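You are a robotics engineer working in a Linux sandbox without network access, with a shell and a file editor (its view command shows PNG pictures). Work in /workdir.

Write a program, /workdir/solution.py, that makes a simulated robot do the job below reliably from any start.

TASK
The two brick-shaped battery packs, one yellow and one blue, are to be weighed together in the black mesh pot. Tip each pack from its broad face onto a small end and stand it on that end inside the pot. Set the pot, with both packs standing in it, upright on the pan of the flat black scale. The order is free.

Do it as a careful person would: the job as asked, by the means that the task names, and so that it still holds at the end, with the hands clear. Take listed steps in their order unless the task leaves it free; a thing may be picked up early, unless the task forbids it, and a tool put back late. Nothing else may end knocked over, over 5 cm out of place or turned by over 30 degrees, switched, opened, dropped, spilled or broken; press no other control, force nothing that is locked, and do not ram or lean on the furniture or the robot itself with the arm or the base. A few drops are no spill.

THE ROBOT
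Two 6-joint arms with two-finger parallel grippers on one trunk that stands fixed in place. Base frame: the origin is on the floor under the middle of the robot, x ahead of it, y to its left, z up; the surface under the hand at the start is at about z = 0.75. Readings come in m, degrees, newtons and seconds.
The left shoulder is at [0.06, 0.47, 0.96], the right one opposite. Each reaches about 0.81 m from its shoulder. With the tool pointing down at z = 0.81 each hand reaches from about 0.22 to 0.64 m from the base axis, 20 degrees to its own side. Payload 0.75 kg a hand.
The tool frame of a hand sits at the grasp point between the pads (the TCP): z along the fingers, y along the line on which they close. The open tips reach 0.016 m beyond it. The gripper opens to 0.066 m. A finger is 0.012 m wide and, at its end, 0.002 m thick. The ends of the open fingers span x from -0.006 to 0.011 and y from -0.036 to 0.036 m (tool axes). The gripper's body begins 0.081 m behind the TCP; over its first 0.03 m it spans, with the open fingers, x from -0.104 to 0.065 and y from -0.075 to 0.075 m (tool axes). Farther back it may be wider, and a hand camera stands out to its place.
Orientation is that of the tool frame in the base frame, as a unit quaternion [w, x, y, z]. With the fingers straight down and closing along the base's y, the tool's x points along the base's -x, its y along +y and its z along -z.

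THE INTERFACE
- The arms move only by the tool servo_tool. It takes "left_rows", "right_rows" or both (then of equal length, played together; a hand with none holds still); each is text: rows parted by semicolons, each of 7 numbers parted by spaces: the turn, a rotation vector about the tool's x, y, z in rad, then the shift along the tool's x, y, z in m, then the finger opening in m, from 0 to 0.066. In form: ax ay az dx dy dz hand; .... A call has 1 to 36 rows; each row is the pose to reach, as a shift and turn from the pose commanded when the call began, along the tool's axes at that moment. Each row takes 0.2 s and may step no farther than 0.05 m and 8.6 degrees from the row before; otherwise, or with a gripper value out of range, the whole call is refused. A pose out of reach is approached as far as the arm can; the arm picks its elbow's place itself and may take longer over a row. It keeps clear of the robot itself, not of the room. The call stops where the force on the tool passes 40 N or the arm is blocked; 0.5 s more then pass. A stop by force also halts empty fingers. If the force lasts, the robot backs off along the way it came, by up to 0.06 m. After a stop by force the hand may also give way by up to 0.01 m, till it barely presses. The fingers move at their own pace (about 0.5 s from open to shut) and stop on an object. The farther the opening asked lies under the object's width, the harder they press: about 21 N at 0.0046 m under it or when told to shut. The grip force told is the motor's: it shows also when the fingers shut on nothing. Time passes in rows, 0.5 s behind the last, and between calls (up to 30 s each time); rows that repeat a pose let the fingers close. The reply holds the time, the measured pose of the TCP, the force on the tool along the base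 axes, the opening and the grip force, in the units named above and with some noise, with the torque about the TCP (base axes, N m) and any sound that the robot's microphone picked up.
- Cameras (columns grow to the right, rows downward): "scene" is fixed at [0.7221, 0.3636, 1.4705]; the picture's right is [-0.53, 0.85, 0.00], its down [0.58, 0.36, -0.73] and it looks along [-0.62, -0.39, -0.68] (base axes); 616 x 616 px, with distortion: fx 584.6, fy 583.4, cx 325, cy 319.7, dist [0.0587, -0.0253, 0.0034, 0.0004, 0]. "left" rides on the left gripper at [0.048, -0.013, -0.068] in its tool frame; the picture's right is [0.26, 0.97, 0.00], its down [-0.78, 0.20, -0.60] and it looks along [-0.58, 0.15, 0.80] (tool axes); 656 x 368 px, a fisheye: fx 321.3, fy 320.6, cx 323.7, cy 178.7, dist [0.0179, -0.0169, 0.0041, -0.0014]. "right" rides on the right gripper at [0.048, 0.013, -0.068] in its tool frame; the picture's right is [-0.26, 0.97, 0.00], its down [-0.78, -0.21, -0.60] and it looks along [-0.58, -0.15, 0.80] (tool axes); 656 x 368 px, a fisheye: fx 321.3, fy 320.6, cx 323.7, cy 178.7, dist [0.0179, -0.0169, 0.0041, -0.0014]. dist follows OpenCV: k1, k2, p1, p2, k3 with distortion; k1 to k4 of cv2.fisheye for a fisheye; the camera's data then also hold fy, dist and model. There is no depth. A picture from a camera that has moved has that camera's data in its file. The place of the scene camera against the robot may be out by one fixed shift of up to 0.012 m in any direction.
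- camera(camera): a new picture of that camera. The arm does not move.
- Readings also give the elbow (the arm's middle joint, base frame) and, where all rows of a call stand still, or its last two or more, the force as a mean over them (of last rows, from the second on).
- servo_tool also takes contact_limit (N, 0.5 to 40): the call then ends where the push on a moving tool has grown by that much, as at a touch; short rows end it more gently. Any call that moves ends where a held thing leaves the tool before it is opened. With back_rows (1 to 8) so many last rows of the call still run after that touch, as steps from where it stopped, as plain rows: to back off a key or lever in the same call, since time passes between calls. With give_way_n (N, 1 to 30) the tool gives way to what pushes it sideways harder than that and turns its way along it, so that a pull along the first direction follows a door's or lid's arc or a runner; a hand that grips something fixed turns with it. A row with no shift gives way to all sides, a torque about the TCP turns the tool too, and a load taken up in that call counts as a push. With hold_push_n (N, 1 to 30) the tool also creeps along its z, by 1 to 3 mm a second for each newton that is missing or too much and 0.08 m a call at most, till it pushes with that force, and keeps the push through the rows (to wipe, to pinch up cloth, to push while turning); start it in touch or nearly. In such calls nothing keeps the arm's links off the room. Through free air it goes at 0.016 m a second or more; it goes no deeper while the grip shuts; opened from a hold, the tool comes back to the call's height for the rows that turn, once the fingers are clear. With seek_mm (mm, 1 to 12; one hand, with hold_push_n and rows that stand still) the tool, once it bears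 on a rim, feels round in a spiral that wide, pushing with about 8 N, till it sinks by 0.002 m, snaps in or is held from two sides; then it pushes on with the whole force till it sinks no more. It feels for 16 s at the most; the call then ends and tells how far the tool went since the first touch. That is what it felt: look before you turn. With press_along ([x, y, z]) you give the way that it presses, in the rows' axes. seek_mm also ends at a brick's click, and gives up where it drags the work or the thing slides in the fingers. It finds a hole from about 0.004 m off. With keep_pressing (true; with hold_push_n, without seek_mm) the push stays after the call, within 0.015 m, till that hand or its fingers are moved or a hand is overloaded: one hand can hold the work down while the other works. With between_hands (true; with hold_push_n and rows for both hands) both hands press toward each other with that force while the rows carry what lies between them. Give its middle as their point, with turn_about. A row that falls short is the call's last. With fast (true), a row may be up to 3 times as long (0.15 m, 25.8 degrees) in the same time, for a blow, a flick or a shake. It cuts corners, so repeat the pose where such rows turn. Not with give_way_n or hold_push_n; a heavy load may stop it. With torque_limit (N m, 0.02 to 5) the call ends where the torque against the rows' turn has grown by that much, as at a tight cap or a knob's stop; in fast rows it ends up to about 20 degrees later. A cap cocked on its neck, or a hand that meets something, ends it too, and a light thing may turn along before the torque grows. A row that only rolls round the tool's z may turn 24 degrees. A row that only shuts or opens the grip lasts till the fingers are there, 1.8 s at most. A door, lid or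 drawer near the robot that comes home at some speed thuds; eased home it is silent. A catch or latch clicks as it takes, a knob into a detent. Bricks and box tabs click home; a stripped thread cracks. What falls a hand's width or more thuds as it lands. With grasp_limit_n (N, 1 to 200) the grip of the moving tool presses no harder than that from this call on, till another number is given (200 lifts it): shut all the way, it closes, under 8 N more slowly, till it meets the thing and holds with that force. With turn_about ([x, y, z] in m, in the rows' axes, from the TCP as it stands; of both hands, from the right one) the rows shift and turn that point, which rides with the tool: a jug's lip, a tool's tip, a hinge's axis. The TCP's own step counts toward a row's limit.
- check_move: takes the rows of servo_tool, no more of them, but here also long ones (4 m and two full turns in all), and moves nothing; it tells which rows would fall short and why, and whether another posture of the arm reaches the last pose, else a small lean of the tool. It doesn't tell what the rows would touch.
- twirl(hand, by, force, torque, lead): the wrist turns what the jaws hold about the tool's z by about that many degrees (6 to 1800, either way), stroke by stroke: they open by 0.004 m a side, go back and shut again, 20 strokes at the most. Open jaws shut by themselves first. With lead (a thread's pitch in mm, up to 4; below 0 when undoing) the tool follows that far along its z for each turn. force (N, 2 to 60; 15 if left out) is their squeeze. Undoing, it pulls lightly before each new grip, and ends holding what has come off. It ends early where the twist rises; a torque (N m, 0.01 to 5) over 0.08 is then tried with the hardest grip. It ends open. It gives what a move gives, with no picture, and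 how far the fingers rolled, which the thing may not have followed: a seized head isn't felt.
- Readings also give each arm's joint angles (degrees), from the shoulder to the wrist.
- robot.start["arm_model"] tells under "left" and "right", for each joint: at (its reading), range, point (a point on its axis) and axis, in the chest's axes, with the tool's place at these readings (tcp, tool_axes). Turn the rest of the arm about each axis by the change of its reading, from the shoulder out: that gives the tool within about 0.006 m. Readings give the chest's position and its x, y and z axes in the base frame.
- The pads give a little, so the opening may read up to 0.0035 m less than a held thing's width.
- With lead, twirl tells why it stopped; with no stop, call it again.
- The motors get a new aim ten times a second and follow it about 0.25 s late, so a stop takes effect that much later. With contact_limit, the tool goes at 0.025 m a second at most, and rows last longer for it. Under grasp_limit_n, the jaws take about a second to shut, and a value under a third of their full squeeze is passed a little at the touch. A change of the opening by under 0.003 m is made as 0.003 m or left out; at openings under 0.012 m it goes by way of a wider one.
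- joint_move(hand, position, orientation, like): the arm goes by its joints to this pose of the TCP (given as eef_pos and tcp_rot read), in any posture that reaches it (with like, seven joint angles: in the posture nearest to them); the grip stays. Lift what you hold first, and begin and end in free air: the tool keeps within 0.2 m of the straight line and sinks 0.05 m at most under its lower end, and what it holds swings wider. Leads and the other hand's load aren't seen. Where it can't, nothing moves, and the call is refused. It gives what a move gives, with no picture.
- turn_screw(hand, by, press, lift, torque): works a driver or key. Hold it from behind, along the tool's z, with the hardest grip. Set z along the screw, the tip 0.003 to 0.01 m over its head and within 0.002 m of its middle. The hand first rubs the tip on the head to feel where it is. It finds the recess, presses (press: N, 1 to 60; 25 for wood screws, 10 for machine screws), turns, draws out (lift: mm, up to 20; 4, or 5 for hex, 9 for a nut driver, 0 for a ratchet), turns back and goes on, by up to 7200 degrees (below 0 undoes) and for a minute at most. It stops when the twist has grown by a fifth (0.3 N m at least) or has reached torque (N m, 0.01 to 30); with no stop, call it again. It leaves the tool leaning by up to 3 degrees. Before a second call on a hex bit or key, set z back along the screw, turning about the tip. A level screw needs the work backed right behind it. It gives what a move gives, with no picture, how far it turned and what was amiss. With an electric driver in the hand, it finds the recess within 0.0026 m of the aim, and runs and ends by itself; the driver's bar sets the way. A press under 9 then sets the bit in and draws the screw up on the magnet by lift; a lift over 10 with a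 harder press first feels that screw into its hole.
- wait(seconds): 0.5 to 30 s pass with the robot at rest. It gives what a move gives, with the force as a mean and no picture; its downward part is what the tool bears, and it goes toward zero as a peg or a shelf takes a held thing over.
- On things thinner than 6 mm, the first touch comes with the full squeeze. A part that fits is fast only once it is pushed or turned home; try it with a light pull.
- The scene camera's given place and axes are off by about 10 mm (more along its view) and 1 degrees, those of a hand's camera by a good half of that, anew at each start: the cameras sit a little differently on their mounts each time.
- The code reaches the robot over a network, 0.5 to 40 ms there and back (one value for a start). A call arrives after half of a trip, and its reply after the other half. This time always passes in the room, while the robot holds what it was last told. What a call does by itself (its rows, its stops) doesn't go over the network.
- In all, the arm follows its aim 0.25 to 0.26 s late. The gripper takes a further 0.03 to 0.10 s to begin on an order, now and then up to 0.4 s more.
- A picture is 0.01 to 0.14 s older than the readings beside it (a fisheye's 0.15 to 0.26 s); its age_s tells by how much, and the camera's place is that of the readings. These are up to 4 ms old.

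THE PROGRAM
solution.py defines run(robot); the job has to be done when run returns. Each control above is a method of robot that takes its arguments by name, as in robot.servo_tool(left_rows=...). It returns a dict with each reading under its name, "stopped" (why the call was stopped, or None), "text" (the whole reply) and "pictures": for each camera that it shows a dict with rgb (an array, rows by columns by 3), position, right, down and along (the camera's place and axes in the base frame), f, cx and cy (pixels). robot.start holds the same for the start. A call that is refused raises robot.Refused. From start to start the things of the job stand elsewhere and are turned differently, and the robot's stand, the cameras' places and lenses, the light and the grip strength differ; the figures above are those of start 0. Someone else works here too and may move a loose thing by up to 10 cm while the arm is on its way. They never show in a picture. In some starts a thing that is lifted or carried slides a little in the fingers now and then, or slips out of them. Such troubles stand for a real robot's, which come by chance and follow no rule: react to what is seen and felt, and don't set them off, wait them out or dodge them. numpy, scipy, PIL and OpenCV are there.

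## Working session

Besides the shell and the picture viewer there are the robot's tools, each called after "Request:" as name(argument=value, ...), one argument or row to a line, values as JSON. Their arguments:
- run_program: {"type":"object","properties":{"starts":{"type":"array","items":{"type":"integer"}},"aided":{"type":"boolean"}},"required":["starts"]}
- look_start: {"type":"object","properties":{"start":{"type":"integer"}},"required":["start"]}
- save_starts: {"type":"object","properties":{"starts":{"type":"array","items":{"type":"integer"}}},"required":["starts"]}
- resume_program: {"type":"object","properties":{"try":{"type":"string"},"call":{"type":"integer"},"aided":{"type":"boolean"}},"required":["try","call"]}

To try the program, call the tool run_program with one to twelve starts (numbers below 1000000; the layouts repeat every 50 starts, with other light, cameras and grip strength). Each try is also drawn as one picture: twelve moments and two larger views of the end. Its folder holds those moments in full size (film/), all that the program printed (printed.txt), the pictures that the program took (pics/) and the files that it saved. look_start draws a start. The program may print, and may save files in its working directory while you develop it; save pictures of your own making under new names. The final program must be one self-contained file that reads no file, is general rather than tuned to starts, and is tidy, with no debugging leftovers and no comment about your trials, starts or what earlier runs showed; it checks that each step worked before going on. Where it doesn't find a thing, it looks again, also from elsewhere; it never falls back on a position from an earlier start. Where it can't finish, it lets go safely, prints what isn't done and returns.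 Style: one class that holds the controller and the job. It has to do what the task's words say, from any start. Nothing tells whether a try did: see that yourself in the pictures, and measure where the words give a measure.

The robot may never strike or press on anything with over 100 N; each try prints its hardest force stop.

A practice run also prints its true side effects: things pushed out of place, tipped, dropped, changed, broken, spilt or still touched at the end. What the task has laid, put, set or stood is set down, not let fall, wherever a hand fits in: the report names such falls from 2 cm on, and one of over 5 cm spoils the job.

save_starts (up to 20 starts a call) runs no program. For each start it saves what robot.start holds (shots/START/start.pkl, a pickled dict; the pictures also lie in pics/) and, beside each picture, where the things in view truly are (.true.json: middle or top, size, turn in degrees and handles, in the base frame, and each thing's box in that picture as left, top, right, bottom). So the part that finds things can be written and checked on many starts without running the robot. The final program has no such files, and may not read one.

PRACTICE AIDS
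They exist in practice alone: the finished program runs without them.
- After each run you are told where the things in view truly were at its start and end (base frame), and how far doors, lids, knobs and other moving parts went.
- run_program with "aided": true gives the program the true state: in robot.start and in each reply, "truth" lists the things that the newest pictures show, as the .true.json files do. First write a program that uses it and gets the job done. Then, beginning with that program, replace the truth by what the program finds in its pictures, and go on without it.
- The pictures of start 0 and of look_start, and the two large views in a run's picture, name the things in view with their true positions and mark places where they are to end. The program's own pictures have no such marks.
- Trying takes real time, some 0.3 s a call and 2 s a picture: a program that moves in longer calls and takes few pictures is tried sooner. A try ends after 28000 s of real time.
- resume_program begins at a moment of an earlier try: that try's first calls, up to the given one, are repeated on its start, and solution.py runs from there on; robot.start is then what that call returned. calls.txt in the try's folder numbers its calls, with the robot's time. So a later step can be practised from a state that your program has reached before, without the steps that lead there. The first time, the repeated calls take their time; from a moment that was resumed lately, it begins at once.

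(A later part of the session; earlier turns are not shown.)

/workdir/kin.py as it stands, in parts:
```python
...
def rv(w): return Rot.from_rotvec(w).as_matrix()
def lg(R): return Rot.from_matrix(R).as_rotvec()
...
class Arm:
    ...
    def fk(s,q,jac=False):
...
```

View /workdir/m.png

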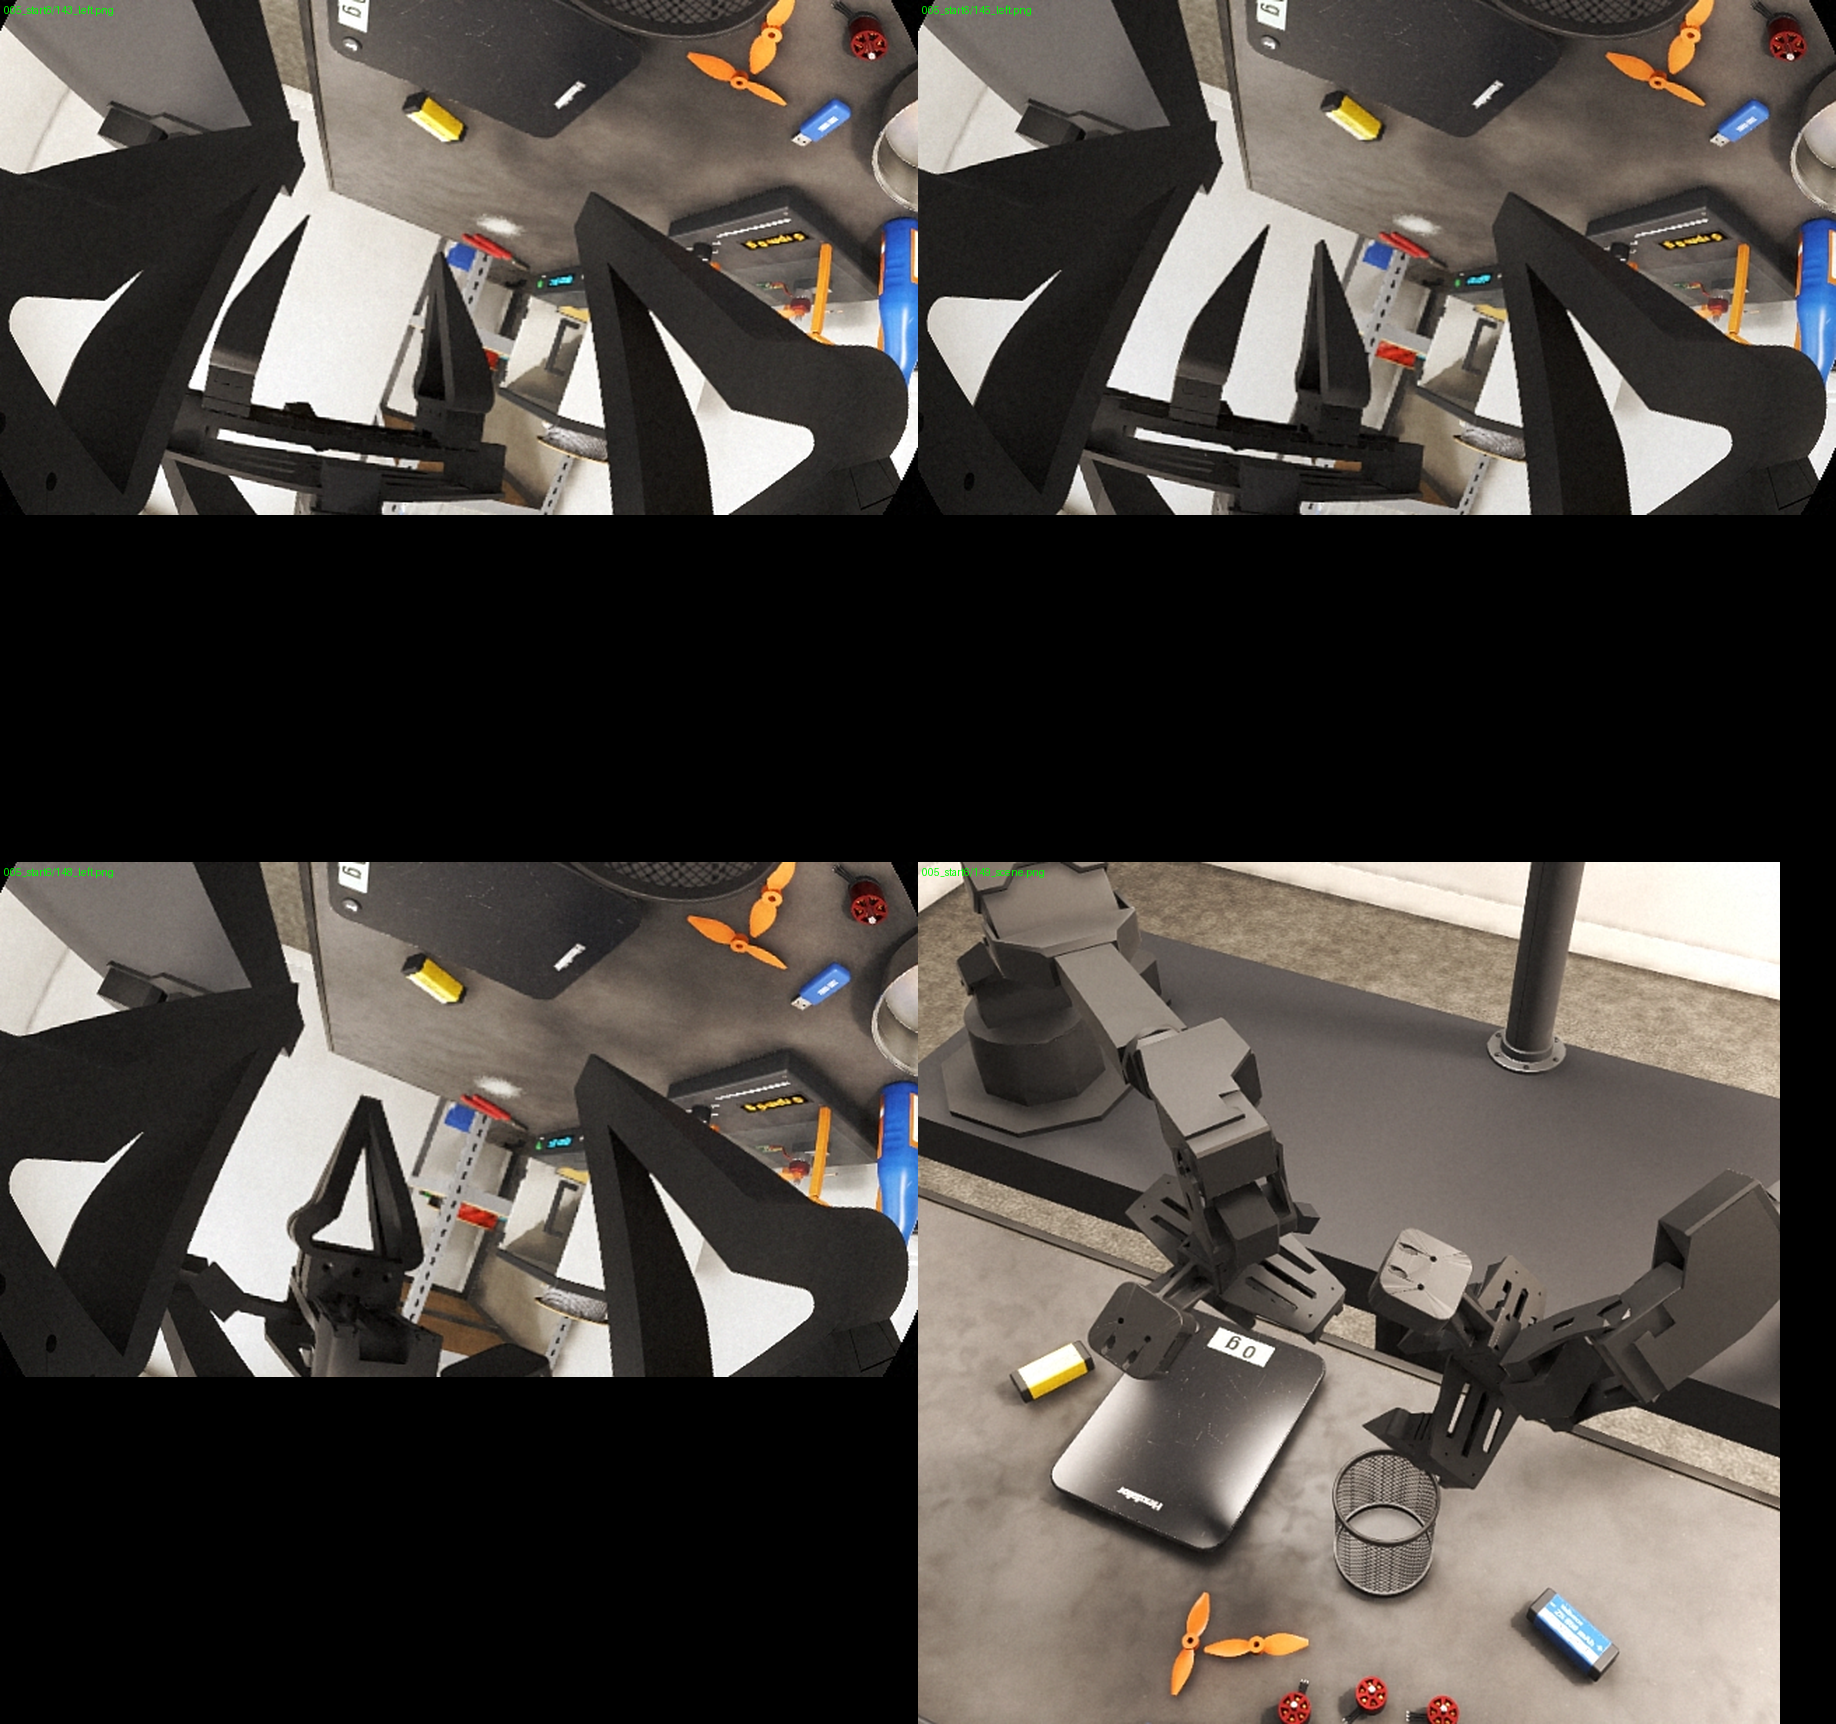

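```bash
cd /workdir; sleep 45; cat > fit1.py <<'E'
from kin import *
import pickle,sys
from scipy.optimize import least_squares
np.set_printoptions(precision=2,suppress=True,linewidth=200)
run=sys.argv[1]
S,L=pickle.load(open(run+'/log.pkl','rb'));B=pickle.load(open(run+'/ba.pkl','rb'))
X=B['X'][B['good']];o=np.array([.4,0,.75])
P=(B['p0']+B['cp'][:,:3]-o);R=Rot.from_rotvec(B['cp'][:,3:]).as_matrix()@B['R0']
arms={h:Arm(S,h) for h in('left','right')}
def torq(a,q):
    p,Rt,Jm,Pj=a.fk(q,True);A=Jm[3:].T
    cs=[(1,.8,Pj[1]*.3+Pj[2]*.7),(2,.73,(Pj[2]+Pj[4])/2+0.1*(Pj[4]-Pj[2])),(4,.12,Pj[4]+Rt[:,2]*.04),(5,.75,p+Rt@[-.012,0,-.1])]
    return np.array([sum(A[i]@np.cross(c-Pj[i],[0,0,-9.81*m]) for k,m,c in cs if k>=i) for i in range(6)])
n=len(P);H=B['h'];Q=B['q'];T=np.array([torq(arms[h],q) for h,q in zip(H,Q)])
FK=[arms[h].fk(q,True) for h,q in zip(H,Q)]
def model(x,i):
    h=H[i];a=arms[h];y=x[7:].reshape(2,-1)[int(h=='left')]
    dq=y[:6]+y[6:12]*T[i]+y[12:18]*np.tanh(T[i]/0.05)
    p,Rt,Jm,_=FK[i];e=Jm@dq;p2=p+e[:3];R2=rv(e[3:])@Rt
    pc=Rt.T@(B['p0'][i]-p);Rc=Rt.T@B['R0'][i]
    pc=p2+R2@(pc+y[18:21]);Rc=R2@rv(y[21:24])@Rc
    Gz=rv(x[3:6])
    return np.r_[(Gz@P[i]*(1+x[6])+o+x[:3]-pc)*1000,np.degrees(lg(Gz@R[i]@Rc.T))],(p2-p)*1000,np.degrees(lg(R2@Rt.T))
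pr=np.r_[[.02]*3,[.05]*4,np.tile(np.r_[[.03]*6,[1e-5,.01,.01,.05,.05,.03],[1e-5,1e-5,1e-5,.02,.02,.02],[.006]*3,[.01]*3],2)]
def f(x): return np.r_[np.concatenate([model(x,i)[0]/np.r_[[.7]*3,[.15]*3]*(B['ninl'][i]>30) for i in range(n)]),x/pr]
x=least_squares(f,np.zeros(len(pr)),x_scale=pr,loss='soft_l1',max_nfev=15).x
print(x[:7]*1000)
for y in x[7:].reshape(2,-1): print('off',np.degrees(y[:6]),'comp',np.degrees(y[6:12]),'play',np.degrees(y[12:18]),'mount',y[18:21]*1000,np.degrees(y[21:24]))
E=np.array([model(x,i)[0] for i in range(n)]);print('rms',np.sqrt((E**2).mean(0)),'med',np.median(abs(E),0))
for i in range(0,n,3): print(i,int(B['ninl'][i]),*model(x,i))
X=(X-o)@rv(x[3:6]).T*(1+x[6])+o+x[:3]
for x0,x1,y0,y1 in[(.3,.44,-.19,-.05),(.22,.5,-.5,-.23),(.22,.48,0.0,.2),(.22,.5,.2,.5),(.5,.7,-.7,-.4)]:
    m=(X[:,0]>x0)&(X[:,0]<x1)&(X[:,1]>y0)&(X[:,1]<y1);print((x0,y0),m.sum(),np.percentile(X[m,2],[10,25,50,75])*1000 if m.any() else '')
E
python3 fit1.py runs/005_start6;python3 fit1.py runs/005_start0
```

```text
[-3.42  3.77  1.45 14.28 13.6  14.21 18.87]
off [-0.7  -0.54  0.08  1.98  0.88 -2.  ] comp [-0.    0.01 -0.06  1.52  0.15  0.03] play [ 0.   -0.    0.   -0.06  0.11  0.22] mount [ 0.75 -5.81 -1.93] [-0.36 -0.2  -0.16]
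off [-0.12  0.12 -0.95 -0.17  0.75  1.98] comp [ 0.    0.    0.14  0.38 -0.31  0.  ] play [ 0.    0.   -0.   -0.07  0.09  0.  ] mount [-0.81  3.57 -5.02] [-0.08  0.21 -0.25]
rms [1.16 0.72 0.79 0.15 0.28 0.15] med [0.42 0.29 0.4  0.06 0.08 0.06]
0 196 [ 0.47  0.15  0.03  0.13 -0.12  0.02] [-3.27 -1.51  4.57] [1.   1.79 1.13]
3 128 [ 1.17  0.73  0.62  0.06  0.07 -0.  ] [-4.01  1.07  3.51] [1.9  1.82 0.63]
6 128 [ 0.07 -1.05  0.56 -0.04  0.09  0.02] [-2.81  0.47  4.6 ] [1.77 2.23 0.35]
9 127 [-0.16  0.23  0.63  0.09  0.07 -0.09] [ 3.16 -4.67  2.54] [-0.36  0.53 -0.55]
12 180 [-0.45 -0.3   0.09 -0.02  0.04  0.13] [-1.61 -1.4   5.52] [1.26 2.07 1.41]
15 117 [-0.41 -0.63  0.95  0.    0.02  0.07] [-2.79 -1.58  2.91] [0.68 2.9  0.93]
18 62 [ 1.49 -0.02 -0.52 -0.19  0.36 -0.1 ] [-1.91 -0.06  5.29] [1.51 0.92 0.92]
21 134 [-0.22 -0.71 -0.08  0.02 -0.02  0.02] [-1.95 -1.09  5.17] [1.65 1.67 1.26]
24 94 [-1.32  0.19  0.36 -0.14 -0.33  0.03] [-0.46 -2.08  6.94] [1.98 0.8  1.42]
27 19 [ 2.62 -1.84  0.91  0.27  0.57  0.26] [-1.74  1.75  5.1 ] [2.89 0.98 0.34]
30 127 [ 0.07  0.7   0.25  0.07 -0.04 -0.1 ] [0.77 1.54 1.43] [1.19 0.15 1.69]
33 82 [ 0.69 -0.12  0.43 -0.05  0.07  0.2 ] [0.46 1.03 1.53] [0.42 0.29 2.04]
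36 154 [-0.4  -0.15 -0.11 -0.   -0.02  0.04] [0.72 1.69 1.16] [0.56 0.12 2.06]
39 47 [ 0.73  1.88 -0.9  -0.12 -0.03  0.05] [3.69 0.68 1.18] [-0.61  0.61  1.87]
42 206 [ 0.01  0.28 -0.62  0.05 -0.01 -0.06] [0.91 1.91 1.31] [ 0.71 -0.25  2.06]
45 122 [ 0.53  0.42 -0.3   0.05 -0.1  -0.11] [0.62 1.98 1.44] [ 0.76 -0.23  2.05]
48 237 [ 0.33  0.14  0.44 -0.16 -0.02  0.07] [0.58 1.66 1.48] [ 0.67 -0.12  2.06]
51 50 [-0.64 -0.15  0.95  0.06 -0.18 -0.1 ] [0.16 1.88 1.35] [ 0.62 -0.07  2.1 ]
54 108 [-0.16  0.    0.21 -0.03 -0.05 -0.19] [-0.31  1.64  1.87] [ 0.59 -0.92  2.06]
57 192 [-0.59  0.19  0.09  0.02  0.06 -0.05] [0.72 1.83 1.38] [ 0.7  -0.2   2.07]
(0.3, -0.19) 50 [770.54 771.14 771.53 771.7 ]
(0.22, -0.5) 78 [755.26 765.97 773.37 774.04]
(0.22, 0.0) 69 [747.62 751.79 759.99 767.94]
(0.22, 0.2) 132 [751.25 755.7  772.22 773.44]
(0.5, -0.7) 70 [755.75 756.27 756.73 758.46]
[ -7.92   3.47  10.27  -3.37  31.08  47.45 -29.66]
off [-1.46 -1.12 -0.04  3.87 -0.31 -6.21] comp [-0.    0.04  0.03  0.62  0.46  0.01] play [-0.   -0.   -0.    0.01  0.11  0.05] mount [ 2.6   5.27 -9.57] [-0.   -0.38 -0.72]
off [-1.4  -0.21 -0.15  2.71 -0.48  3.15] comp [-0.   -0.02  0.09 -0.26  0.37 -0.  ] play [ 0.   -0.   -0.    0.14 -0.01 -0.02] mount [-9.19 -0.26 10.16] [-0.09  0.09 -0.33]
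rms [1.57 5.44 2.46 0.99 0.39 0.58] med [0.51 0.41 0.37 0.1  0.09 0.08]
0 171 [ 0.43  0.31 -0.17  0.17 -0.16  0.05] [-1.61  1.44  6.3 ] [3.32 2.53 4.32]
3 98 [ 1.9   1.57  0.76 -0.11  0.24  0.  ] [-3.48  4.87  3.07] [5.25 2.93 3.43]
6 103 [-0.26 -0.77  0.25 -0.17 -0.01  0.05] [-1.94  4.12  4.07] [5.4  4.16 2.62]
9 105 [-0.01 -0.78 -0.66  0.04  0.11  0.03] [ 7.1  -5.42  6.08] [-0.17 -0.6   1.15]
12 160 [-0.78 -0.4  -0.06 -0.    0.    0.16] [0.66 1.45 6.52] [3.93 3.52 4.79]
15 94 [-1.21 -0.28  1.07  0.22 -0.02  0.19] [-0.13  0.3   1.97] [1.95 5.21 4.33]
18 60 [ 1.46  0.54  0.12 -0.03  0.04  0.06] [1.3  2.28 8.33] [3.87 0.14 3.6 ]
21 147 [-0.09 -0.38 -0.03  0.03  0.08 -0.03] [1.02 0.86 5.86] [4.48 2.48 4.78]
24 110 [-1.18 -0.14 -0.    0.18  0.01 -0.06] [3.01 0.55 9.58] [6.06 0.52 4.37]
27 2 [ 10.24  17.94 -17.9   -3.94   2.19   0.12] [1.07 4.43 4.49] [7.36 0.66 2.26]
30 50 [-0.16  0.36 -0.23  0.05  0.14  0.04] [ 2.96 -0.79  4.48] [-0.98  1.43  4.66]
33 32 [ 1.19  0.34  0.07 -0.13 -0.09  0.08] [ 0.08 -1.44  0.9 ] [-2.26  0.85  5.77]
36 80 [-0.04  0.45  0.22  0.17  0.33  0.02] [2.16 0.5  2.29] [-2.08  1.62  5.19]
39 71 [-0.23 -0.14 -0.51 -0.49  0.64  0.35] [8.23 6.61 1.65] [-3.09  3.6   5.07]
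42 144 [ 0.32  0.09  0.16  0.    0.14 -0.08] [3.21 0.53 2.91] [-1.83  1.4   4.39]
45 96 [-0.04 -0.17 -0.57  0.15 -0.26 -0.15] [3.08 0.87 2.62] [-2.03  0.99  4.47]
48 135 [ 1.23  0.89  0.22 -0.31 -0.06  0.18] [1.22 0.25 1.67] [-2.22  0.75  4.89]
51 65 [-1.07  0.14  0.63 -0.04 -0.08 -0.13] [3.25 2.05 2.46] [-2.1   0.61  4.35]
54 57 [ 0.49  0.61 -0.45 -0.2  -0.1  -0.53] [ 2.91  3.18 -0.9 ] [-2.23 -0.45  3.59]
57 173 [-0.29  0.06 -0.44  0.04  0.03 -0.08] [1.97 0.55 2.24] [-1.94  1.24  4.32]
(0.3, -0.19) 82 [771.45 771.84 772.11 772.38]
(0.22, -0.5) 74 [753.79 757.25 770.22 774.23]
(0.22, 0.0) 68 [749.56 751.57 754.3  762.81]
(0.22, 0.2) 57 [750.46 753.49 769.12 772.18]
(0.5, -0.7) 49 [756.6  757.07 757.59 758.21]
```

```bash
mkdir -p /workdir/src; cd /workdir; cat > src/geo.py <<'E'
import itertools
from types import SimpleNamespace

import cv2
import numpy as np
from scipy.optimize import least_squares
from scipy.spatial.transform import Rotation

HANDS = ("left", "right")
JOINTS = [0, 1, 3, 4, 5, 6]
DEG = np.pi / 180
OPEN = 0.066


def turn(vector):
    """Rotation matrix of a rotation vector."""
    return cv2.Rodrigues(np.asarray(vector, float))[0]


def turn_vector(matrix):
    return Rotation.from_matrix(matrix).as_rotvec()


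def frame(position=(0, 0, 0), rotation=np.eye(3)):
    pose = np.eye(4)
    pose[:3, :3], pose[:3, 3] = rotation, position
    return pose


def inverse(pose):
    return frame(-pose[:3, :3].T @ pose[:3, 3], pose[:3, :3].T)


def carry(pose, points):
    """Points given in a frame, expressed in that frame's parent."""
    return np.asarray(points, float) @ pose[:3, :3].T + pose[:3, 3]


def wrap(angle):
    return (angle + np.pi) % (2 * np.pi) - np.pi


def tool_pose(position, heading, pitch=0.0, roll=0.0):
    """The hand camera looks toward the heading; a positive pitch swings the fingertips that way."""
    rotation = Rotation.from_euler("ZYX", [heading, -pitch, roll]).as_matrix()
    return frame(position, rotation @ np.diag([-1.0, 1.0, -1.0]))


def tool_angles(pose):
    heading, pitch, roll = Rotation.from_matrix(pose[:3, :3] @ np.diag([-1.0, 1.0, -1.0])).as_euler("ZYX")
    return np.array([heading, -pitch, roll])


def forward(arm, angles):
    """TCP pose, Jacobian and joint places for the given joint angles."""
    rotation, shift = np.eye(3), np.zeros(3)
    places, axes = np.empty((6, 3)), np.empty((6, 3))
    for i in range(6):
        places[i], axes[i] = rotation @ arm.points[i] + shift, rotation @ arm.axes[i]
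        rotation = rotation @ turn(arm.axes[i] * (angles[i] - arm.home[i]))
        shift = places[i] - rotation @ arm.points[i]
    pose = frame(shift, rotation) @ arm.tool
    return pose, np.vstack([np.cross(axes, pose[:3, 3] - places).T, axes.T]), places


def pose_error(goal, pose):
    return np.r_[goal[:3, 3] - pose[:3, 3], turn_vector(goal[:3, :3] @ pose[:3, :3].T)]


def solve_joints(arm, goal, angles):
    """Joint angles near the given ones that reach the goal, or None."""
    angles = angles.copy()
    for _ in range(25):
        pose, jacobian, _ = forward(arm, angles)
        error = pose_error(goal, pose)
        if np.abs(error).max() < 2e-5:
            return angles
        step = np.linalg.solve(jacobian.T @ jacobian + 1e-6 * np.eye(6), jacobian.T @ error)
        angles += step * min(1.0, 0.4 / np.abs(step).max())
    return None


def read_arm(start, hand):
    model = start["arm_model"][hand]
    chest = frame(start["chest position"], Rotation.from_matrix(np.transpose(start["chest axes"])).as_matrix())
    axes = np.array(model["axis"])[JOINTS] @ chest[:3, :3].T
    tool = frame(model["tcp"], Rotation.from_matrix(np.transpose(model["tool_axes"])).as_matrix())
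    home = np.radians(model["at"])[JOINTS]
    return SimpleNamespace(
        home=home, limits=np.radians(model["range"])[JOINTS], tool=chest @ tool,
        points=carry(chest, np.array(model["point"])[JOINTS]), axes=axes / np.linalg.norm(axes, axis=1)[:, None],
        aim=home.copy(), angles=home.copy(), offsets=np.zeros(6), mount=np.eye(4), opening=OPEN,
        friction=np.radians([0.15, 0.8, 0.45, 0.45, 0.45, 0.25]))
E
cat > body.py <<'E'
import pickle
np.set_printoptions(precision=2,suppress=True,linewidth=200)
class T:
    def __init__(s,robot):
        s.robot=robot;s.arms={h:read_arm(robot.start,h) for h in HANDS};s.log=[];s.r=robot.start
    def take(s,r):
        s.r=r
        for h,a in s.arms.items():
            q=np.radians(r[h+'_joint angles'])[JOINTS];P,Jm,_=forward(a,q)
            A=np.vstack([np.eye(6)/(0.03*DEG),Jm[:3]/1e-4]);b=np.r_[np.zeros(6),(r[h+'_eef_pos']-P[:3,3])/1e-4]
            a.angles=q+np.linalg.lstsq(A,b,rcond=None)[0]
    def plan(s,h,goal,n):
        a=s.arms[h];P=forward(a,a.angles+a.offsets)[0];E=[]
        for X in(P,goal):
            e=tool_angles(X);d=X[:2,3]-a.points[0,:2];rad=np.arctan2(d[1],d[0]);e[0]=rad+wrap(e[0]-rad);E.append(np.r_[X[:3,3],e])
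        if n is None: return int(np.ceil(max(np.linalg.norm(E[1][:3]-E[0][:3])/.025,np.linalg.norm(E[1][3:]-E[0][3:])/(4.5*DEG),2)))
        q=a.angles+a.offsets;Q=[]
        for t in np.arange(1,n+1)/n:
            t=.5*t+.5*(.5-.5*np.cos(np.pi*t));e=E[0]+(E[1]-E[0])*t;q=solve_joints(a,tool_pose(e[:3],*e[3:]),q);Q.append(q-a.offsets)
        return np.array(Q)
    def move(s,goals,n=None,hold=2,relax=True):
        n=n or max(s.plan(h,g,None) for h,g in goals.items())
        C={};G={};Q0={}
        for h,g in goals.items():
            a=s.arms[h];Q=s.plan(h,g,n);lead=np.zeros(6);c=[];prev=a.angles
            for q in Q:
                lead=np.clip(lead+(q-prev)*8,-a.friction,a.friction);prev=q;c.append(q+lead)
            C[h]=c+[c[-1]]*hold+([Q[-1]] if relax else []);G[h]=(Q[-1],lead);Q0[h]=a.angles
        for k in range(0,len(C[h]),36):
            kw={}
            for h in C:
                a=s.arms[h];B=inverse(forward(a,a.aim)[0]);rows=[]
                for q in C[h][k:k+36]:
                    D=B@forward(a,q)[0];rows.append(' '.join('%.6f'%v for v in[*turn_vector(D[:3,:3]),*D[:3,3],a.opening]))
                kw[h+'_rows']=';'.join(rows);a.aim=q
            r=s.robot.servo_tool(**kw);s.take(r)
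            if r['stopped'] or 'short' in r['text']:print('!!',r['stopped'],[l for l in r['text'].split('\n') if 'short' in l])
        for h,g in goals.items():
            a=s.arms[h];e=pose_error(g,forward(a,a.angles+a.offsets)[0])
            print(h,r['time_s'],'err',e[:3]*1000,'dq',(G[h][0]-Q0[h])/DEG,'res',(G[h][0]-a.angles)/DEG,'F',r[h+'_contact_force'])
            s.log.append(dict(kind='move',h=h,q0=Q0[h],goal=G[h][0],lead=G[h][1],q=a.angles,r=r))
    def cam(s,c):
        r=s.robot.camera(camera=c);s.log.append(dict(kind='cam',c=c,pic=r['pictures'][c],r=s.r,q=s.arms[c].angles if c!='scene' else None,truth=r.get('truth')))
SURVEY=[(.30,.20,1.0,0,-20,0),(.28,.36,1.0,0,-20,0),(.30,.40,.93,-50,0,0),(.45,.38,.97,-110,-10,0),(.44,.22,.97,-150,-15,0),(.42,.20,.95,-90,10,0),(.40,.2,.93,-100,35,0),(.32,.17,.94,-40,-15,0),(.34,.17,.95,30,0,0),(.44,.18,.97,100,-15,0),(.36,.2,.94,30,30,0),(.30,.3,.98,0,-10,0)]
def run(robot):
    t=T(robot)
    for x,y,z,hd,p,r in SURVEY:
        t.move({h:tool_pose([x,y*sg,z],hd*sg*DEG,p*DEG,r*sg*DEG) for h,sg in(('left',1),('right',-1))})
        t.cam('left');t.cam('right')
    t.cam('scene')
    p=np.array([.36,-.14,.9]);t.move({'right':tool_pose(p,-.8,-.3)})
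    for d in[(0,0,0),(0,0,-30),(0,0,-3),(0,0,3),(2,0,0),(0,2,0),(-2,0,0),(0,-1,0),(0,0,40),(0,0,0),(0,0,-10)]:
        p=p+np.array(d)/1000;t.move({'right':tool_pose(p,-.8,-.3)})
    for k in range(3):
        t.take(robot.wait(seconds=2));print(t.r['right_eef_pos'],t.r['right_contact_force'],t.r['left_eef_pos'])
    pickle.dump((dict(robot.start),t.log),open('log.pkl','wb'))
E
cat src/geo.py body.py > solution.py
```

```text
(no output)
```

Request:
run_program(
  starts=[1,3],
  aided=true,
)

```text
start 1: the program ran to its end; ended at 72 s after 52 calls; force stops 0; side effects: none; picture: runs/006_start1/film.png
truly, at the start (base frame, m): yellow battery pack middle [0.352, -0.354, 0.76], turned 12.0 degrees; pen pot top [0.391, 0.054, 0.754], turned 111.0 degrees; blue battery pack middle [0.373, 0.209, 0.76], turned 38.0 degrees; pen pot middle [0.391, 0.054, 0.799], turned 111.0 degrees; parts scale pan top [0.368, -0.12, 0.768], turned -90.0 degrees; parts scale tare button middle [0.264, -0.175, 0.769], slid to -0.0 (shut 0.0, open 0.002); parts scale middle [0.35, -0.12, 0.759], turned -90.0 degrees; brushless motor middle [0.499, 0.168, 0.762], turned -70.0 degrees; brushless motor middle [0.512, 0.119, 0.762], turned -25.0 degrees; brushless motor middle [0.549, 0.166, 0.762], turned 60.0 degrees; orange propeller middle [0.505, 0.025, 0.753], turned -62.0 degrees; brushless motor middle [0.531, 0.074, 0.762], turned -170.0 degrees; orange propeller middle [0.523, -0.023, 0.753], turned 13.0 degrees; throttle dial middle [0.682, -0.226, 0.787], turned to 0.0 degrees (shut 0.0, open 180.0); usb stick middle [0.593, -0.005, 0.754], turned -75.0 degrees; steel parts dish middle [0.638, 0.1, 0.771], turned -90.0 degrees
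truly, at the end (base frame, m): yellow battery pack middle [0.352, -0.354, 0.76], turned 12.0 degrees; pen pot top [0.391, 0.054, 0.754], turned 111.0 degrees; blue battery pack middle [0.373, 0.209, 0.76], turned 38.0 degrees; pen pot middle [0.391, 0.054, 0.799], turned 111.0 degrees; parts scale pan top [0.368, -0.12, 0.768], turned -90.0 degrees; parts scale middle [0.35, -0.12, 0.759], turned -90.0 degrees; parts scale tare button middle [0.264, -0.175, 0.769], slid to -0.0 (shut 0.0, open 0.002); orange propeller middle [0.523, -0.023, 0.753], turned 13.0 degrees; orange propeller middle [0.505, 0.025, 0.753], turned -62.0 degrees; usb stick middle [0.593, -0.005, 0.754], turned -75.0 degrees; brushless motor middle [0.531, 0.074, 0.762], turned -170.0 degrees; brushless motor middle [0.499, 0.168, 0.762], turned -70.0 degrees; brushless motor middle [0.512, 0.119, 0.762], turned -25.0 degrees; throttle dial middle [0.682, -0.226, 0.787], turned to 0.0 degrees (shut 0.0, open 180.0); brushless motor middle [0.549, 0.166, 0.762], turned 60.0 degrees; keypad point key middle [0.574, 0.419, 0.755], slid to -0.0 (shut 0.0, open 0.001)
truly, parts that move: parts scale tare button slides from 0 (shut) to 2 (open) mm: -0 at the start, -0 to -0 on the way, -0 at the end; throttle dial turns from 0 (shut) to 180 (open) degrees: 0 at the start, 0 to 0 on the way, 0 at the end; keypad enter key slides from 0 (shut) to 1 (open) mm: -0 at the start, -0 to -0 on the way, -0 at the end; keypad point key slides from 0 (shut) to 1 (open) mm: -0 at the start, -0 to -0 on the way, -0 at the end; keypad zero key slides from 0 (shut) to 1 (open) mm: -0 at the start, -0 to -0 on the way, -0 at the end; right arrow key slides from 0 (shut) to 1 (open) mm: -0 at the start, -0 to -0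 on the way, -0 at the end; keypad three key slides from 0 (shut) to 1 (open) mm: -0 at the start, -0 to -0 on the way, -0 at the end; keypad two key slides from 0 (shut) to 1 (open) mm: -0 at the start, -0 to -0 on the way, -0 at the end
5  11.98  -4.55  52.17] res [ 0.09 -0.32 -0.22 -0.31  0.27  0.07] F [13.0, 8.0, 3.9]
left 40.8 err [-0.88  0.09  3.44] dq [ 23.56  -7.18  20.28 -45.36  -1.09 -28.5 ] res [ 0.05 -0.48 -0.08  0.22  0.32 -0.3 ] F [4.0, -5.5, -2.7]
right 40.8 err [ 0.25 -0.64  3.85] dq [ 23.57  -7.34  20.16 -45.25  -1.36 -28.63] res [-0.13 -0.56 -0.04  0.16  0.14 -0.33] F [5.6, 7.1, -1.4]
left 44.4 err [-0.17 -0.66 -0.5 ] dq [-24.49 -15.72   6.22  38.6   16.01 -70.24] res [ 0.45  0.12 -0.07 -0.48 -0.01  0.66] F [-3.9, 2.4, -2.6]
right 44.4 err [1.63 0.99 1.23] dq [-24.65 -15.8    6.25  38.53  15.86 -70.26] res [ 0.21  0.04 -0.35 -0.31 -0.07  0.34] F [-1.1, -1.8, -1.7]
right 47.8 err [-0.85  0.88  0.82] dq [  8.59  27.54 -20.71  12.92 -13.49  48.47] res [ 0.22 -0.16  0.06 -0.15 -0.1   0.17] F [0.3, 0.5, 0.2]
right 49.3 err [0.27 2.11 2.6 ] dq [ 0.22 -0.16  0.06 -0.15 -0.1   0.17] res [ 0.13 -0.13 -0.31  0.15  0.05  0.07] F [-7.9, -7.9, -3.8]
right 50.9 err [0.48 1.09 1.21] dq [ 0.13  2.4   1.89  0.82 -4.42 -1.61] res [ 0.13 -0.04 -0.23 -0.17  0.04  0.09] F [-6.3, -3.4, -0.8]
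right 52.4 err [-0.5   1.22  0.53] dq [ 0.13  0.23 -0.04 -0.1  -0.4  -0.08] res [ 0.13 -0.05 -0.02  0.1  -0.09  0.32] F [-1.4, -0.7, -0.3]
right 53.9 err [0.62 0.55 2.47] dq [ 0.13 -0.32 -0.2   0.02  0.35  0.49] res [ 0.03 -0.26 -0.11 -0.08  0.06  0.09] F [3.4, 2.8, 0.0]
right 55.5 err [1.27 2.27 1.76] dq [-0.14 -0.01 -0.55 -0.12  0.27  0.01] res [-0.02 -0.   -0.32  0.39 -0.11 -0.09] F [-10.6, -8.3, -2.5]
right 57.0 err [ 0.48 -0.52  1.07] dq [ 0.17  0.21 -0.68  0.38 -0.02  0.14] res [-0.07 -0.19  0.09 -0.04 -0.05 -0.06] F [4.3, 3.4, 1.1]
right 58.5 err [-0.08 -0.23  3.14] dq [ 0.09 -0.45  0.52  0.   -0.26  0.03] res [-0.04 -0.41  0.02  0.03  0.23  0.03] F [5.8, 4.6, -0.2]
right 60.0 err [1.28 2.43 4.54] dq [-0.14 -0.52  0.21  0.03  0.19 -0.09] res [ 0.22 -0.48 -0.23 -0.18 -0.21  0.31] F [-1.2, -2.2, -2.0]
right 61.6 err [ 0.95 -1.06  6.98] dq [ 0.22 -3.75 -3.29 -1.05  5.79  2.53] res [-0.31 -1.12  0.42  0.34 -0.22 -0.27] F [8.4, 8.9, -0.6]
right 63.1 err [0.92 1.06 6.55] dq [-0.31 -1.13  0.42  0.34 -0.22 -0.27] res [ 0.01 -0.79 -0.09  0.05 -0.05 -0.17] F [-4.8, -4.5, -5.6]
right 64.6 err [-0.4  -0.72 -2.01] dq [ 0.01 -0.04  0.77  0.24 -1.57 -0.72] res [ 0.05 -0.07  0.48 -0.15 -0.55 -0.02] F [3.2, 3.1, 2.5]
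[0.3604, -0.1386, 0.9017] [0.4, 0.9, 1.0] [0.3007, 0.3002, 0.9815]
[0.3603, -0.1387, 0.9016] [0.3, 0.8, -0.2] [0.3007, 0.3002, 0.9815]
[0.3605, -0.1389, 0.9015] [-0.4, 0.3, 1.7] [0.3007, 0.3002, 0.9815]

start 3: the program ran to its end; ended at 72 s after 52 calls; force stops 0; side effects: none; picture: runs/006_start3/film.png
truly, at the start (base frame, m): yellow battery pack middle [0.479, -0.293, 0.76], turned -115.0 degrees; pen pot top [0.412, 0.107, 0.754], turned 176.0 degrees; blue battery pack middle [0.305, 0.344, 0.76], turned -66.0 degrees; pen pot middle [0.412, 0.107, 0.799], turned 176.0 degrees; parts scale pan top [0.418, -0.12, 0.768], turned -90.0 degrees; parts scale middle [0.4, -0.12, 0.759], turned -90.0 degrees; parts scale tare button middle [0.314, -0.175, 0.769], slid to -0.0 (shut 0.0, open 0.002); orange propeller middle [0.573, -0.023, 0.753], turned 13.0 degrees; orange propeller middle [0.555, 0.025, 0.753], turned -62.0 degrees; usb stick middle [0.643, -0.005, 0.754], turned -75.0 degrees; brushless motor middle [0.581, 0.074, 0.762], turned -170.0 degrees; brushless motor middle [0.548, 0.168, 0.762], turned -70.0 degrees; brushless motor middle [0.562, 0.119, 0.762], turned -25.0 degrees; throttle dial middle [0.732, -0.226, 0.787], turned to 0.0 degrees (shut 0.0, open 180.0); brushless motor middle [0.599, 0.166, 0.762], turned 60.0 degrees; alcohol spray trigger middle [0.804, -0.015, 0.93], turned to -0.0 degrees (shut 0.0, open 20.0)
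truly, at the end (base frame, m): yellow battery pack middle [0.479, -0.293, 0.76], turned -115.0 degrees; pen pot top [0.412, 0.107, 0.754], turned 176.0 degrees; blue battery pack middle [0.305, 0.344, 0.76], turned -66.0 degrees; pen pot middle [0.412, 0.107, 0.799], turned 176.0 degrees; parts scale pan top [0.418, -0.12, 0.768], turned -90.0 degrees; parts scale tare button middle [0.314, -0.175, 0.769], slid to -0.0 (shut 0.0, open 0.002); parts scale middle [0.4, -0.12, 0.759], turned -90.0 degrees; orange propeller middle [0.573, -0.023, 0.753], turned 13.0 degrees; orange propeller middle [0.555, 0.025, 0.753], turned -62.0 degrees; brushless motor middle [0.581, 0.074, 0.762], turned -170.0 degrees; usb stick middle [0.643, -0.005, 0.754], turned -75.0 degrees; brushless motor middle [0.548, 0.168, 0.762], turned -70.0 degrees; brushless motor middle [0.562, 0.119, 0.762], turned -25.0 degrees; brushless motor middle [0.599, 0.166, 0.762], turned 60.0 degrees; throttle dial middle [0.732, -0.226, 0.787], turned to 0.0 degrees (shut 0.0, open 180.0); keypad point key middle [0.624, 0.42, 0.755], slid to -0.0 (shut 0.0, open 0.001)
truly, parts that move: parts scale tare button slides from 0 (shut) to 2 (open) mm: -0 at the start, -0 to -0 on the way, -0 at the end; throttle dial turns from 0 (shut) to 180 (open) degrees: 0 at the start, 0 to 0 on the way, 0 at the end; alcohol spray trigger turns from 0 (shut) to 20 (open) degrees: -0 at the start, -0 to -0 on the way, -0 at the end; keypad point key slides from 0 (shut) to 1 (open) mm: -0 at the start, -0 to -0 on the way, -0 at the end; keypad zero key slides from 0 (shut) to 1 (open) mm: -0 at the start, -0 to -0 on the way, -0 at the end; keypad enter key slides from 0 (shut) to 1 (open) mm: -0 at the start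, -0 to -0 on the way, -0 at the end; right arrow key slides from 0 (shut) to 1 (open) mm: -0 at the start, -0 to -0 on the way, -0 at the end; keypad three key slides from 0 (shut) to 1 (open) mm: -0 at the start, -0 to -0 on the way, -0 at the end
-9.92  11.88  -4.77  52.47] res [ 0.14 -0.18 -0.07 -0.69  0.41  0.17] F [8.9, 6.1, 3.2]
left 40.2 err [ 0.11 -0.32  3.2 ] dq [ 23.76  -7.23  20.21 -45.45  -1.52 -28.44] res [-0.03 -0.54  0.07  0.05 -0.17 -0.14] F [4.2, -3.0, -4.0]
right 40.2 err [0.31 0.6  1.42] dq [ 23.62  -7.18  20.3  -45.63  -1.21 -28.53] res [ 0.03  0.06 -0.38  0.06  0.39 -0.23] F [0.2, -0.5, -2.7]
left 43.8 err [ 0.3  -1.16  1.74] dq [-24.54 -15.77   6.37  38.42  15.54 -70.05] res [ 0.48 -0.16 -0.24 -0.47  0.02  0.55] F [4.5, -1.8, -0.5]
right 43.8 err [ 1.8  -0.22 -0.45] dq [-24.49 -15.17   5.92  38.43  16.1  -70.16] res [ 0.16  0.25 -0.24 -0.58 -0.08  0.14] F [-3.3, -0.4, -1.5]
right 47.2 err [0.16 0.45 0.18] dq [  8.55  27.74 -20.58  12.65 -13.5   48.27] res [ 0.04  0.16 -0.3  -0.06  0.28 -0.03] F [-3.1, -2.6, 0.0]
right 48.7 err [0.57 0.48 0.43] dq [ 0.04  0.16 -0.3  -0.06  0.28 -0.03] res [ 0.03 -0.07 -0.   -0.06 -0.21  0.27] F [5.0, 3.5, 1.5]
right 50.2 err [-1.71 -1.61 -1.12] dq [ 0.03  2.46  2.19  0.62 -4.68 -1.41] res [ 0.04 -0.27  0.68 -0.07 -0.37  0.19] F [3.8, 2.7, 1.1]
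right 51.8 err [-1.13 -0.55 -1.38] dq [ 0.04 -0.    0.87  0.   -0.81  0.02] res [ 0.05  0.02  0.27  0.   -0.12  0.02] F [-2.3, -2.5, -0.9]
right 53.3 err [0.99 1.86 1.62] dq [ 0.05 -0.25  0.08 -0.07  0.31  0.19] res [ 0.05 -0.25  0.09  0.23 -0.58 -0.01] F [-0.4, -2.3, -1.3]
right 54.9 err [-0.45 -0.96 -0.18] dq [-0.11  0.   -0.35  0.19 -0.36 -0.09] res [-0.03 -0.    0.03 -0.11  0.22  0.11] F [5.8, 5.9, -0.1]
right 56.4 err [ 0.85  0.41 -0.37] dq [ 0.17  0.21 -0.33 -0.12  0.31  0.34] res [-0.02  0.12 -0.13 -0.02 -0.1   0.04] F [1.8, 1.5, 1.6]
right 58.0 err [0.3  0.25 1.28] dq [ 0.15 -0.13  0.3   0.02 -0.31  0.13] res [ 0.05 -0.07 -0.19 -0.17  0.21  0.43] F [-1.6, 1.2, -2.0]
right 59.5 err [-0.2   0.22  1.45] dq [-0.05 -0.17 -0.01 -0.17  0.16  0.31] res [ 0.03 -0.19  0.    0.02  0.08  0.11] F [2.2, 1.9, 0.4]
right 61.0 err [2.38 1.75 4.02] dq [ 0.03 -3.46 -3.06 -0.85  6.07  2.33] res [-0.2  -0.23 -0.4   0.44 -0.07 -0.27] F [-5.3, -4.7, -3.1]
right 62.5 err [0.42 0.84 1.6 ] dq [-0.2  -0.23 -0.4   0.44 -0.07 -0.27] res [ 0.12 -0.22 -0.02 -0.16 -0.22 -0.07] F [-7.4, -6.5, -4.0]
right 64.0 err [ 0.   -2.37  2.18] dq [ 0.12  0.53  0.84  0.03 -1.75 -0.62] res [-0.23 -0.39  0.19 -0.04  0.33 -0.02] F [8.8, 7.4, 1.0]
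[0.3598, -0.137, 0.8976] [5.4, 5.2, -0.1] [0.2999, 0.3009, 0.9793]
[0.3597, -0.1372, 0.8976] [3.4, 3.4, -0.3] [0.2999, 0.3009, 0.9793]
[0.3598, -0.1373, 0.8977] [3.1, 3.6, -1.0] [0.2999, 0.3009, 0.9794]
```

```bash
cd /workdir; cat > a2.py <<'E'
import sys,pickle;sys.path.insert(0,'src')
from geo import *
np.set_printoptions(precision=2,suppress=True,linewidth=200)
for run in sys.argv[1:]:
    S,L=pickle.load(open(run+'/log.pkl','rb'))
    for h in HANDS:
        a=read_arm(S,h);M=[l for l in L if l['kind']=='move' and l['h']==h]
        res=np.array([l['goal']-l['q'] for l in M])/DEG;lead=np.array([l['lead'] for l in M])/a.friction
        tau=np.array([forward(a,l['q'])[1].T@np.r_[l['r'][h+'_contact_force'],l['r'][h+'_moment']] for l in M])
        print(run,h)
        for j in range(6):
            A=np.c_[lead[:,j],np.ones(len(M))];c=np.linalg.lstsq(A,res[:,j],rcond=None)[0]
            k=np.polyfit(res[:,j],tau[:,j],1)
            print(' j',j,'lead coef,bias',c,'rms %.2f'%(res[:,j]-A@c).std(),'tau/deg',k,'corr %.2f'%np.corrcoef(res[:,j],tau[:,j])[0,1], 'rms tau %.2f'%tau[:,j].std())
E
python3 a2.py runs/006_start1 runs/006_start3; head -24 runs/006_start3/printed.txt
```

```text
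runs/006_start1 left
 j 0 lead coef,bias [-0.12  0.2 ] rms 0.15 tau/deg [-0.36  0.03] corr -0.18 rms tau 0.39
 j 1 lead coef,bias [ 0.05 -0.19] rms 0.29 tau/deg [-0.51  0.33] corr -0.16 rms tau 0.94
 j 2 lead coef,bias [-0.06 -0.08] rms 0.16 tau/deg [-2.84 -0.24] corr -0.25 rms tau 2.00
 j 3 lead coef,bias [-0.21 -0.28] rms 0.25 tau/deg [-0.21 -0.11] corr -0.37 rms tau 0.18
 j 4 lead coef,bias [-0.22  0.05] rms 0.17 tau/deg [-1.78 -0.24] corr -0.49 rms tau 1.03
 j 5 lead coef,bias [-0.25  0.31] rms 0.18 tau/deg [ 0.01 -0.01] corr 0.07 rms tau 0.04
runs/006_start1 right
 j 0 lead coef,bias [-0.08  0.08] rms 0.13 tau/deg [-0.16 -0.03] corr -0.06 rms tau 0.43
 j 1 lead coef,bias [ 0.18 -0.27] rms 0.25 tau/deg [-0.54  0.23] corr -0.16 rms tau 1.03
 j 2 lead coef,bias [ 0.01 -0.06] rms 0.22 tau/deg [-6.15 -0.45] corr -0.55 rms tau 2.43
 j 3 lead coef,bias [-0.16 -0.02] rms 0.17 tau/deg [-0.37 -0.04] corr -0.28 rms tau 0.30
 j 4 lead coef,bias [-0.13 -0.05] rms 0.20 tau/deg [-1.32 -0.25] corr -0.25 rms tau 1.26
 j 5 lead coef,bias [-0.12  0.07] rms 0.20 tau/deg [0.01 0.01] corr 0.04 rms tau 0.03
runs/006_start3 left
 j 0 lead coef,bias [-0.07  0.17] rms 0.17 tau/deg [-0.06 -0.07] corr -0.03 rms tau 0.32
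 j 1 lead coef,bias [ 0.05 -0.32] rms 0.28 tau/deg [-1.88 -0.05] corr -0.69 rms tau 0.77
 j 2 lead coef,bias [ 0.05 -0.08] rms 0.14 tau/deg [ 2.94 -0.06] corr 0.28 rms tau 1.53
 j 3 lead coef,bias [-0.12 -0.37] rms 0.20 tau/deg [0.12 0.03] corr 0.13 rms tau 0.22
 j 4 lead coef,bias [-0.13  0.03] rms 0.23 tau/deg [-0.95 -0.41] corr -0.30 rms tau 0.82
 j 5 lead coef,bias [-0.09  0.32] rms 0.22 tau/deg [0.02 0.01] corr 0.20 rms tau 0.03
runs/006_start3 right
 j 0 lead coef,bias [-0.02  0.05] rms 0.14 tau/deg [ 0.22 -0.02] corr 0.09 rms tau 0.34
 j 1 lead coef,bias [ 0.01 -0.02] rms 0.20 tau/deg [0.5  0.15] corr 0.12 rms tau 0.84
 j 2 lead coef,bias [ 0.04 -0.09] rms 0.25 tau/deg [-2.86 -0.54] corr -0.38 rms tau 1.94
 j 3 lead coef,bias [-0.13 -0.15] rms 0.26 tau/deg [-0.29  0.01] corr -0.37 rms tau 0.23
 j 4 lead coef,bias [-0.15  0.03] rms 0.22 tau/deg [-1.73 -0.24] corr -0.46 rms tau 0.98
 j 5 lead coef,bias [-0.08  0.13] rms 0.20 tau/deg [0.   0.01] corr 0.01 rms tau 0.03
left 2.1 err [-0.03  1.64  3.3 ] dq [ -9.77  -1.23  13.23  13.04   2.51 -10.42] res [-0.08 -0.67  0.17 -0.21 -0.   -0.05] F [6.9, -5.5, 1.0]
right 2.1 err [ 2.75 -0.71  0.85] dq [ -3.24 -11.97  13.72  13.18  12.63  -3.86] res [-0.27  0.1  -0.38 -0.2   0.08  0.05] F [1.4, 1.4, -0.4]
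left 4.7 err [ 0.16 -1.6   0.48] dq [-20.4  -19.24  23.03  -6.27  -0.73 -20.35] res [ 0.57 -0.01 -0.16 -0.29 -0.08  0.75] F [2.6, -0.5, 0.9]
right 4.7 err [ 0.91  0.42 -0.32] dq [-20.59 -18.46  22.48  -6.26  -0.65 -20.26] res [ 0.16  0.3  -0.24 -0.18  0.07  0.34] F [-0.5, -0.8, -3.0]
left 8.3 err [0.18 2.13 0.82] dq [ -4.02  -6.84  18.54  -7.35 -30.71 -53.14] res [ 0.06  0.01 -0.19 -0.76  0.43  0.26] F [2.9, -0.2, -0.5]
right 8.3 err [-0.29 -1.92 -1.19] dq [ -4.43  -6.53  18.46  -7.24 -30.56 -53.54] res [ 0.24  0.38 -0.11 -0.9   0.35  0.76] F [2.5, 1.4, 0.3]
left 12.2 err [0.97 0.14 2.02] dq [  1.75  24.01 -35.7  -11.15  11.8  -55.28] res [ 0.25 -0.02 -0.29 -0.64  0.23  0.52] F [1.2, -1.2, 1.1]
right 12.2 err [1.02 0.82 1.73] dq [  1.94  24.37 -35.61 -11.29  11.72 -54.78] res [ 0.37 -0.11 -0.12 -0.64 -0.1   0.52] F [4.1, 1.0, 1.6]
left 15.2 err [-0.53  0.62  1.09] dq [ 21.74   6.91  -9.46  -5.03  -2.24 -16.78] res [ 0.12 -0.21  0.15 -0.33  0.07  0.42] F [-5.3, 3.8, -2.0]
right 15.2 err [0.69 1.45 0.56] dq [ 21.86   6.82  -9.28  -5.02  -2.56 -16.78] res [ 0.15  0.26 -0.48 -0.13  0.27  0.12] F [-5.1, -4.3, -3.4]
left 19.4 err [0.14 0.39 6.14] dq [-6.16 -0.15  3.25 23.42 -3.52 47.24] res [ 0.17 -0.72 -0.16 -0.57  0.25  0.44] F [0.1, 0.3, -4.9]
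right 19.4 err [-0.53  0.89  2.41] dq [-6.13  0.32  2.62 23.63 -3.33 46.95] res [ 0.19 -0.14 -0.27 -0.16  0.35  0.15] F [7.0, 5.0, 0.5]
left 21.8 err [ 1.12 -0.15  3.99] dq [ -9.4   -3.42  14.83  30.84  -8.91 -36.83] res [ 0.22 -0.75  0.08 -0.53 -0.62  0.47] F [-4.6, 1.9, -4.4]
right 21.8 err [ 2.14 -0.35  0.76] dq [ -9.39  -2.84  14.71  31.25  -8.81 -37.13] res [-0.03  0.03 -0.32 -0.35 -0.12  0.17] F [1.0, 0.7, -1.3]
left 26.5 err [ 1.05 -0.06  0.51] dq [ 24.65   6.05 -18.41 -38.8   28.1  105.16] res [ 0.05 -0.04 -0.09 -0.32 -0.1   0.26] F [-1.0, 0.4, -0.4]
right 26.5 err [ 0.69 -0.42 -0.62] dq [ 24.4    6.82 -18.81 -38.62  28.6  104.86] res [-0.09 -0.06  0.19 -0.04 -0.31  0.06] F [2.1, 3.8, 0.9]
left 30.9 err [-0.64 -0.19  4.37] dq [ -1.03  -7.88   8.3   -2.36 -15.53  69.51] res [ 0.1  -0.54 -0.09 -0.04  0.26  0.31] F [4.5, -6.1, -2.8]
right 30.9 err [-1.22 -0.42  0.11] dq [ -1.18  -7.91   8.58  -2.08 -15.75  69.31] res [ 0.07 -0.09  0.11  0.04  0.17  0.21] F [0.4, 2.4, -1.7]
left 35.3 err [-0.32 -0.64  2.41] dq [-14.07   4.51 -10.14  11.8   -4.68  52.57] res [ 0.28 -0.22 -0.17 -0.52  0.11  0.27] F [7.1, -3.7, 2.6]
right 35.3 err [-0.63 -1.49  1.15] dq [-14.11   4.96  -9.92  11.88  -4.77  52.47] res [ 0.14 -0.18 -0.07 -0.69  0.41  0.17] F [8.9, 6.1, 3.2]
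left 40.2 err [ 0.11 -0.32  3.2 ] dq [ 23.76  -7.23  20.21 -45.45  -1.52 -28.44] res [-0.03 -0.54  0.07  0.05 -0.17 -0.14] F [4.2, -3.0, -4.0]
right 40.2 err [0.31 0.6  1.42] dq [ 23.62  -7.18  20.3  -45.63  -1.21 -28.53] res [ 0.03  0.06 -0.38  0.06  0.39 -0.23] F [0.2, -0.5, -2.7]
left 43.8 err [ 0.3  -1.16  1.74] dq [-24.54 -15.77   6.37  38.42  15.54 -70.05] res [ 0.48 -0.16 -0.24 -0.47  0.02  0.55] F [4.5, -1.8, -0.5]
right 43.8 err [ 1.8  -0.22 -0.45] dq [-24.49 -15.17   5.92  38.43  16.1  -70.16] res [ 0.16  0.25 -0.24 -0.58 -0.08  0.14] F [-3.3, -0.4, -1.5]
```

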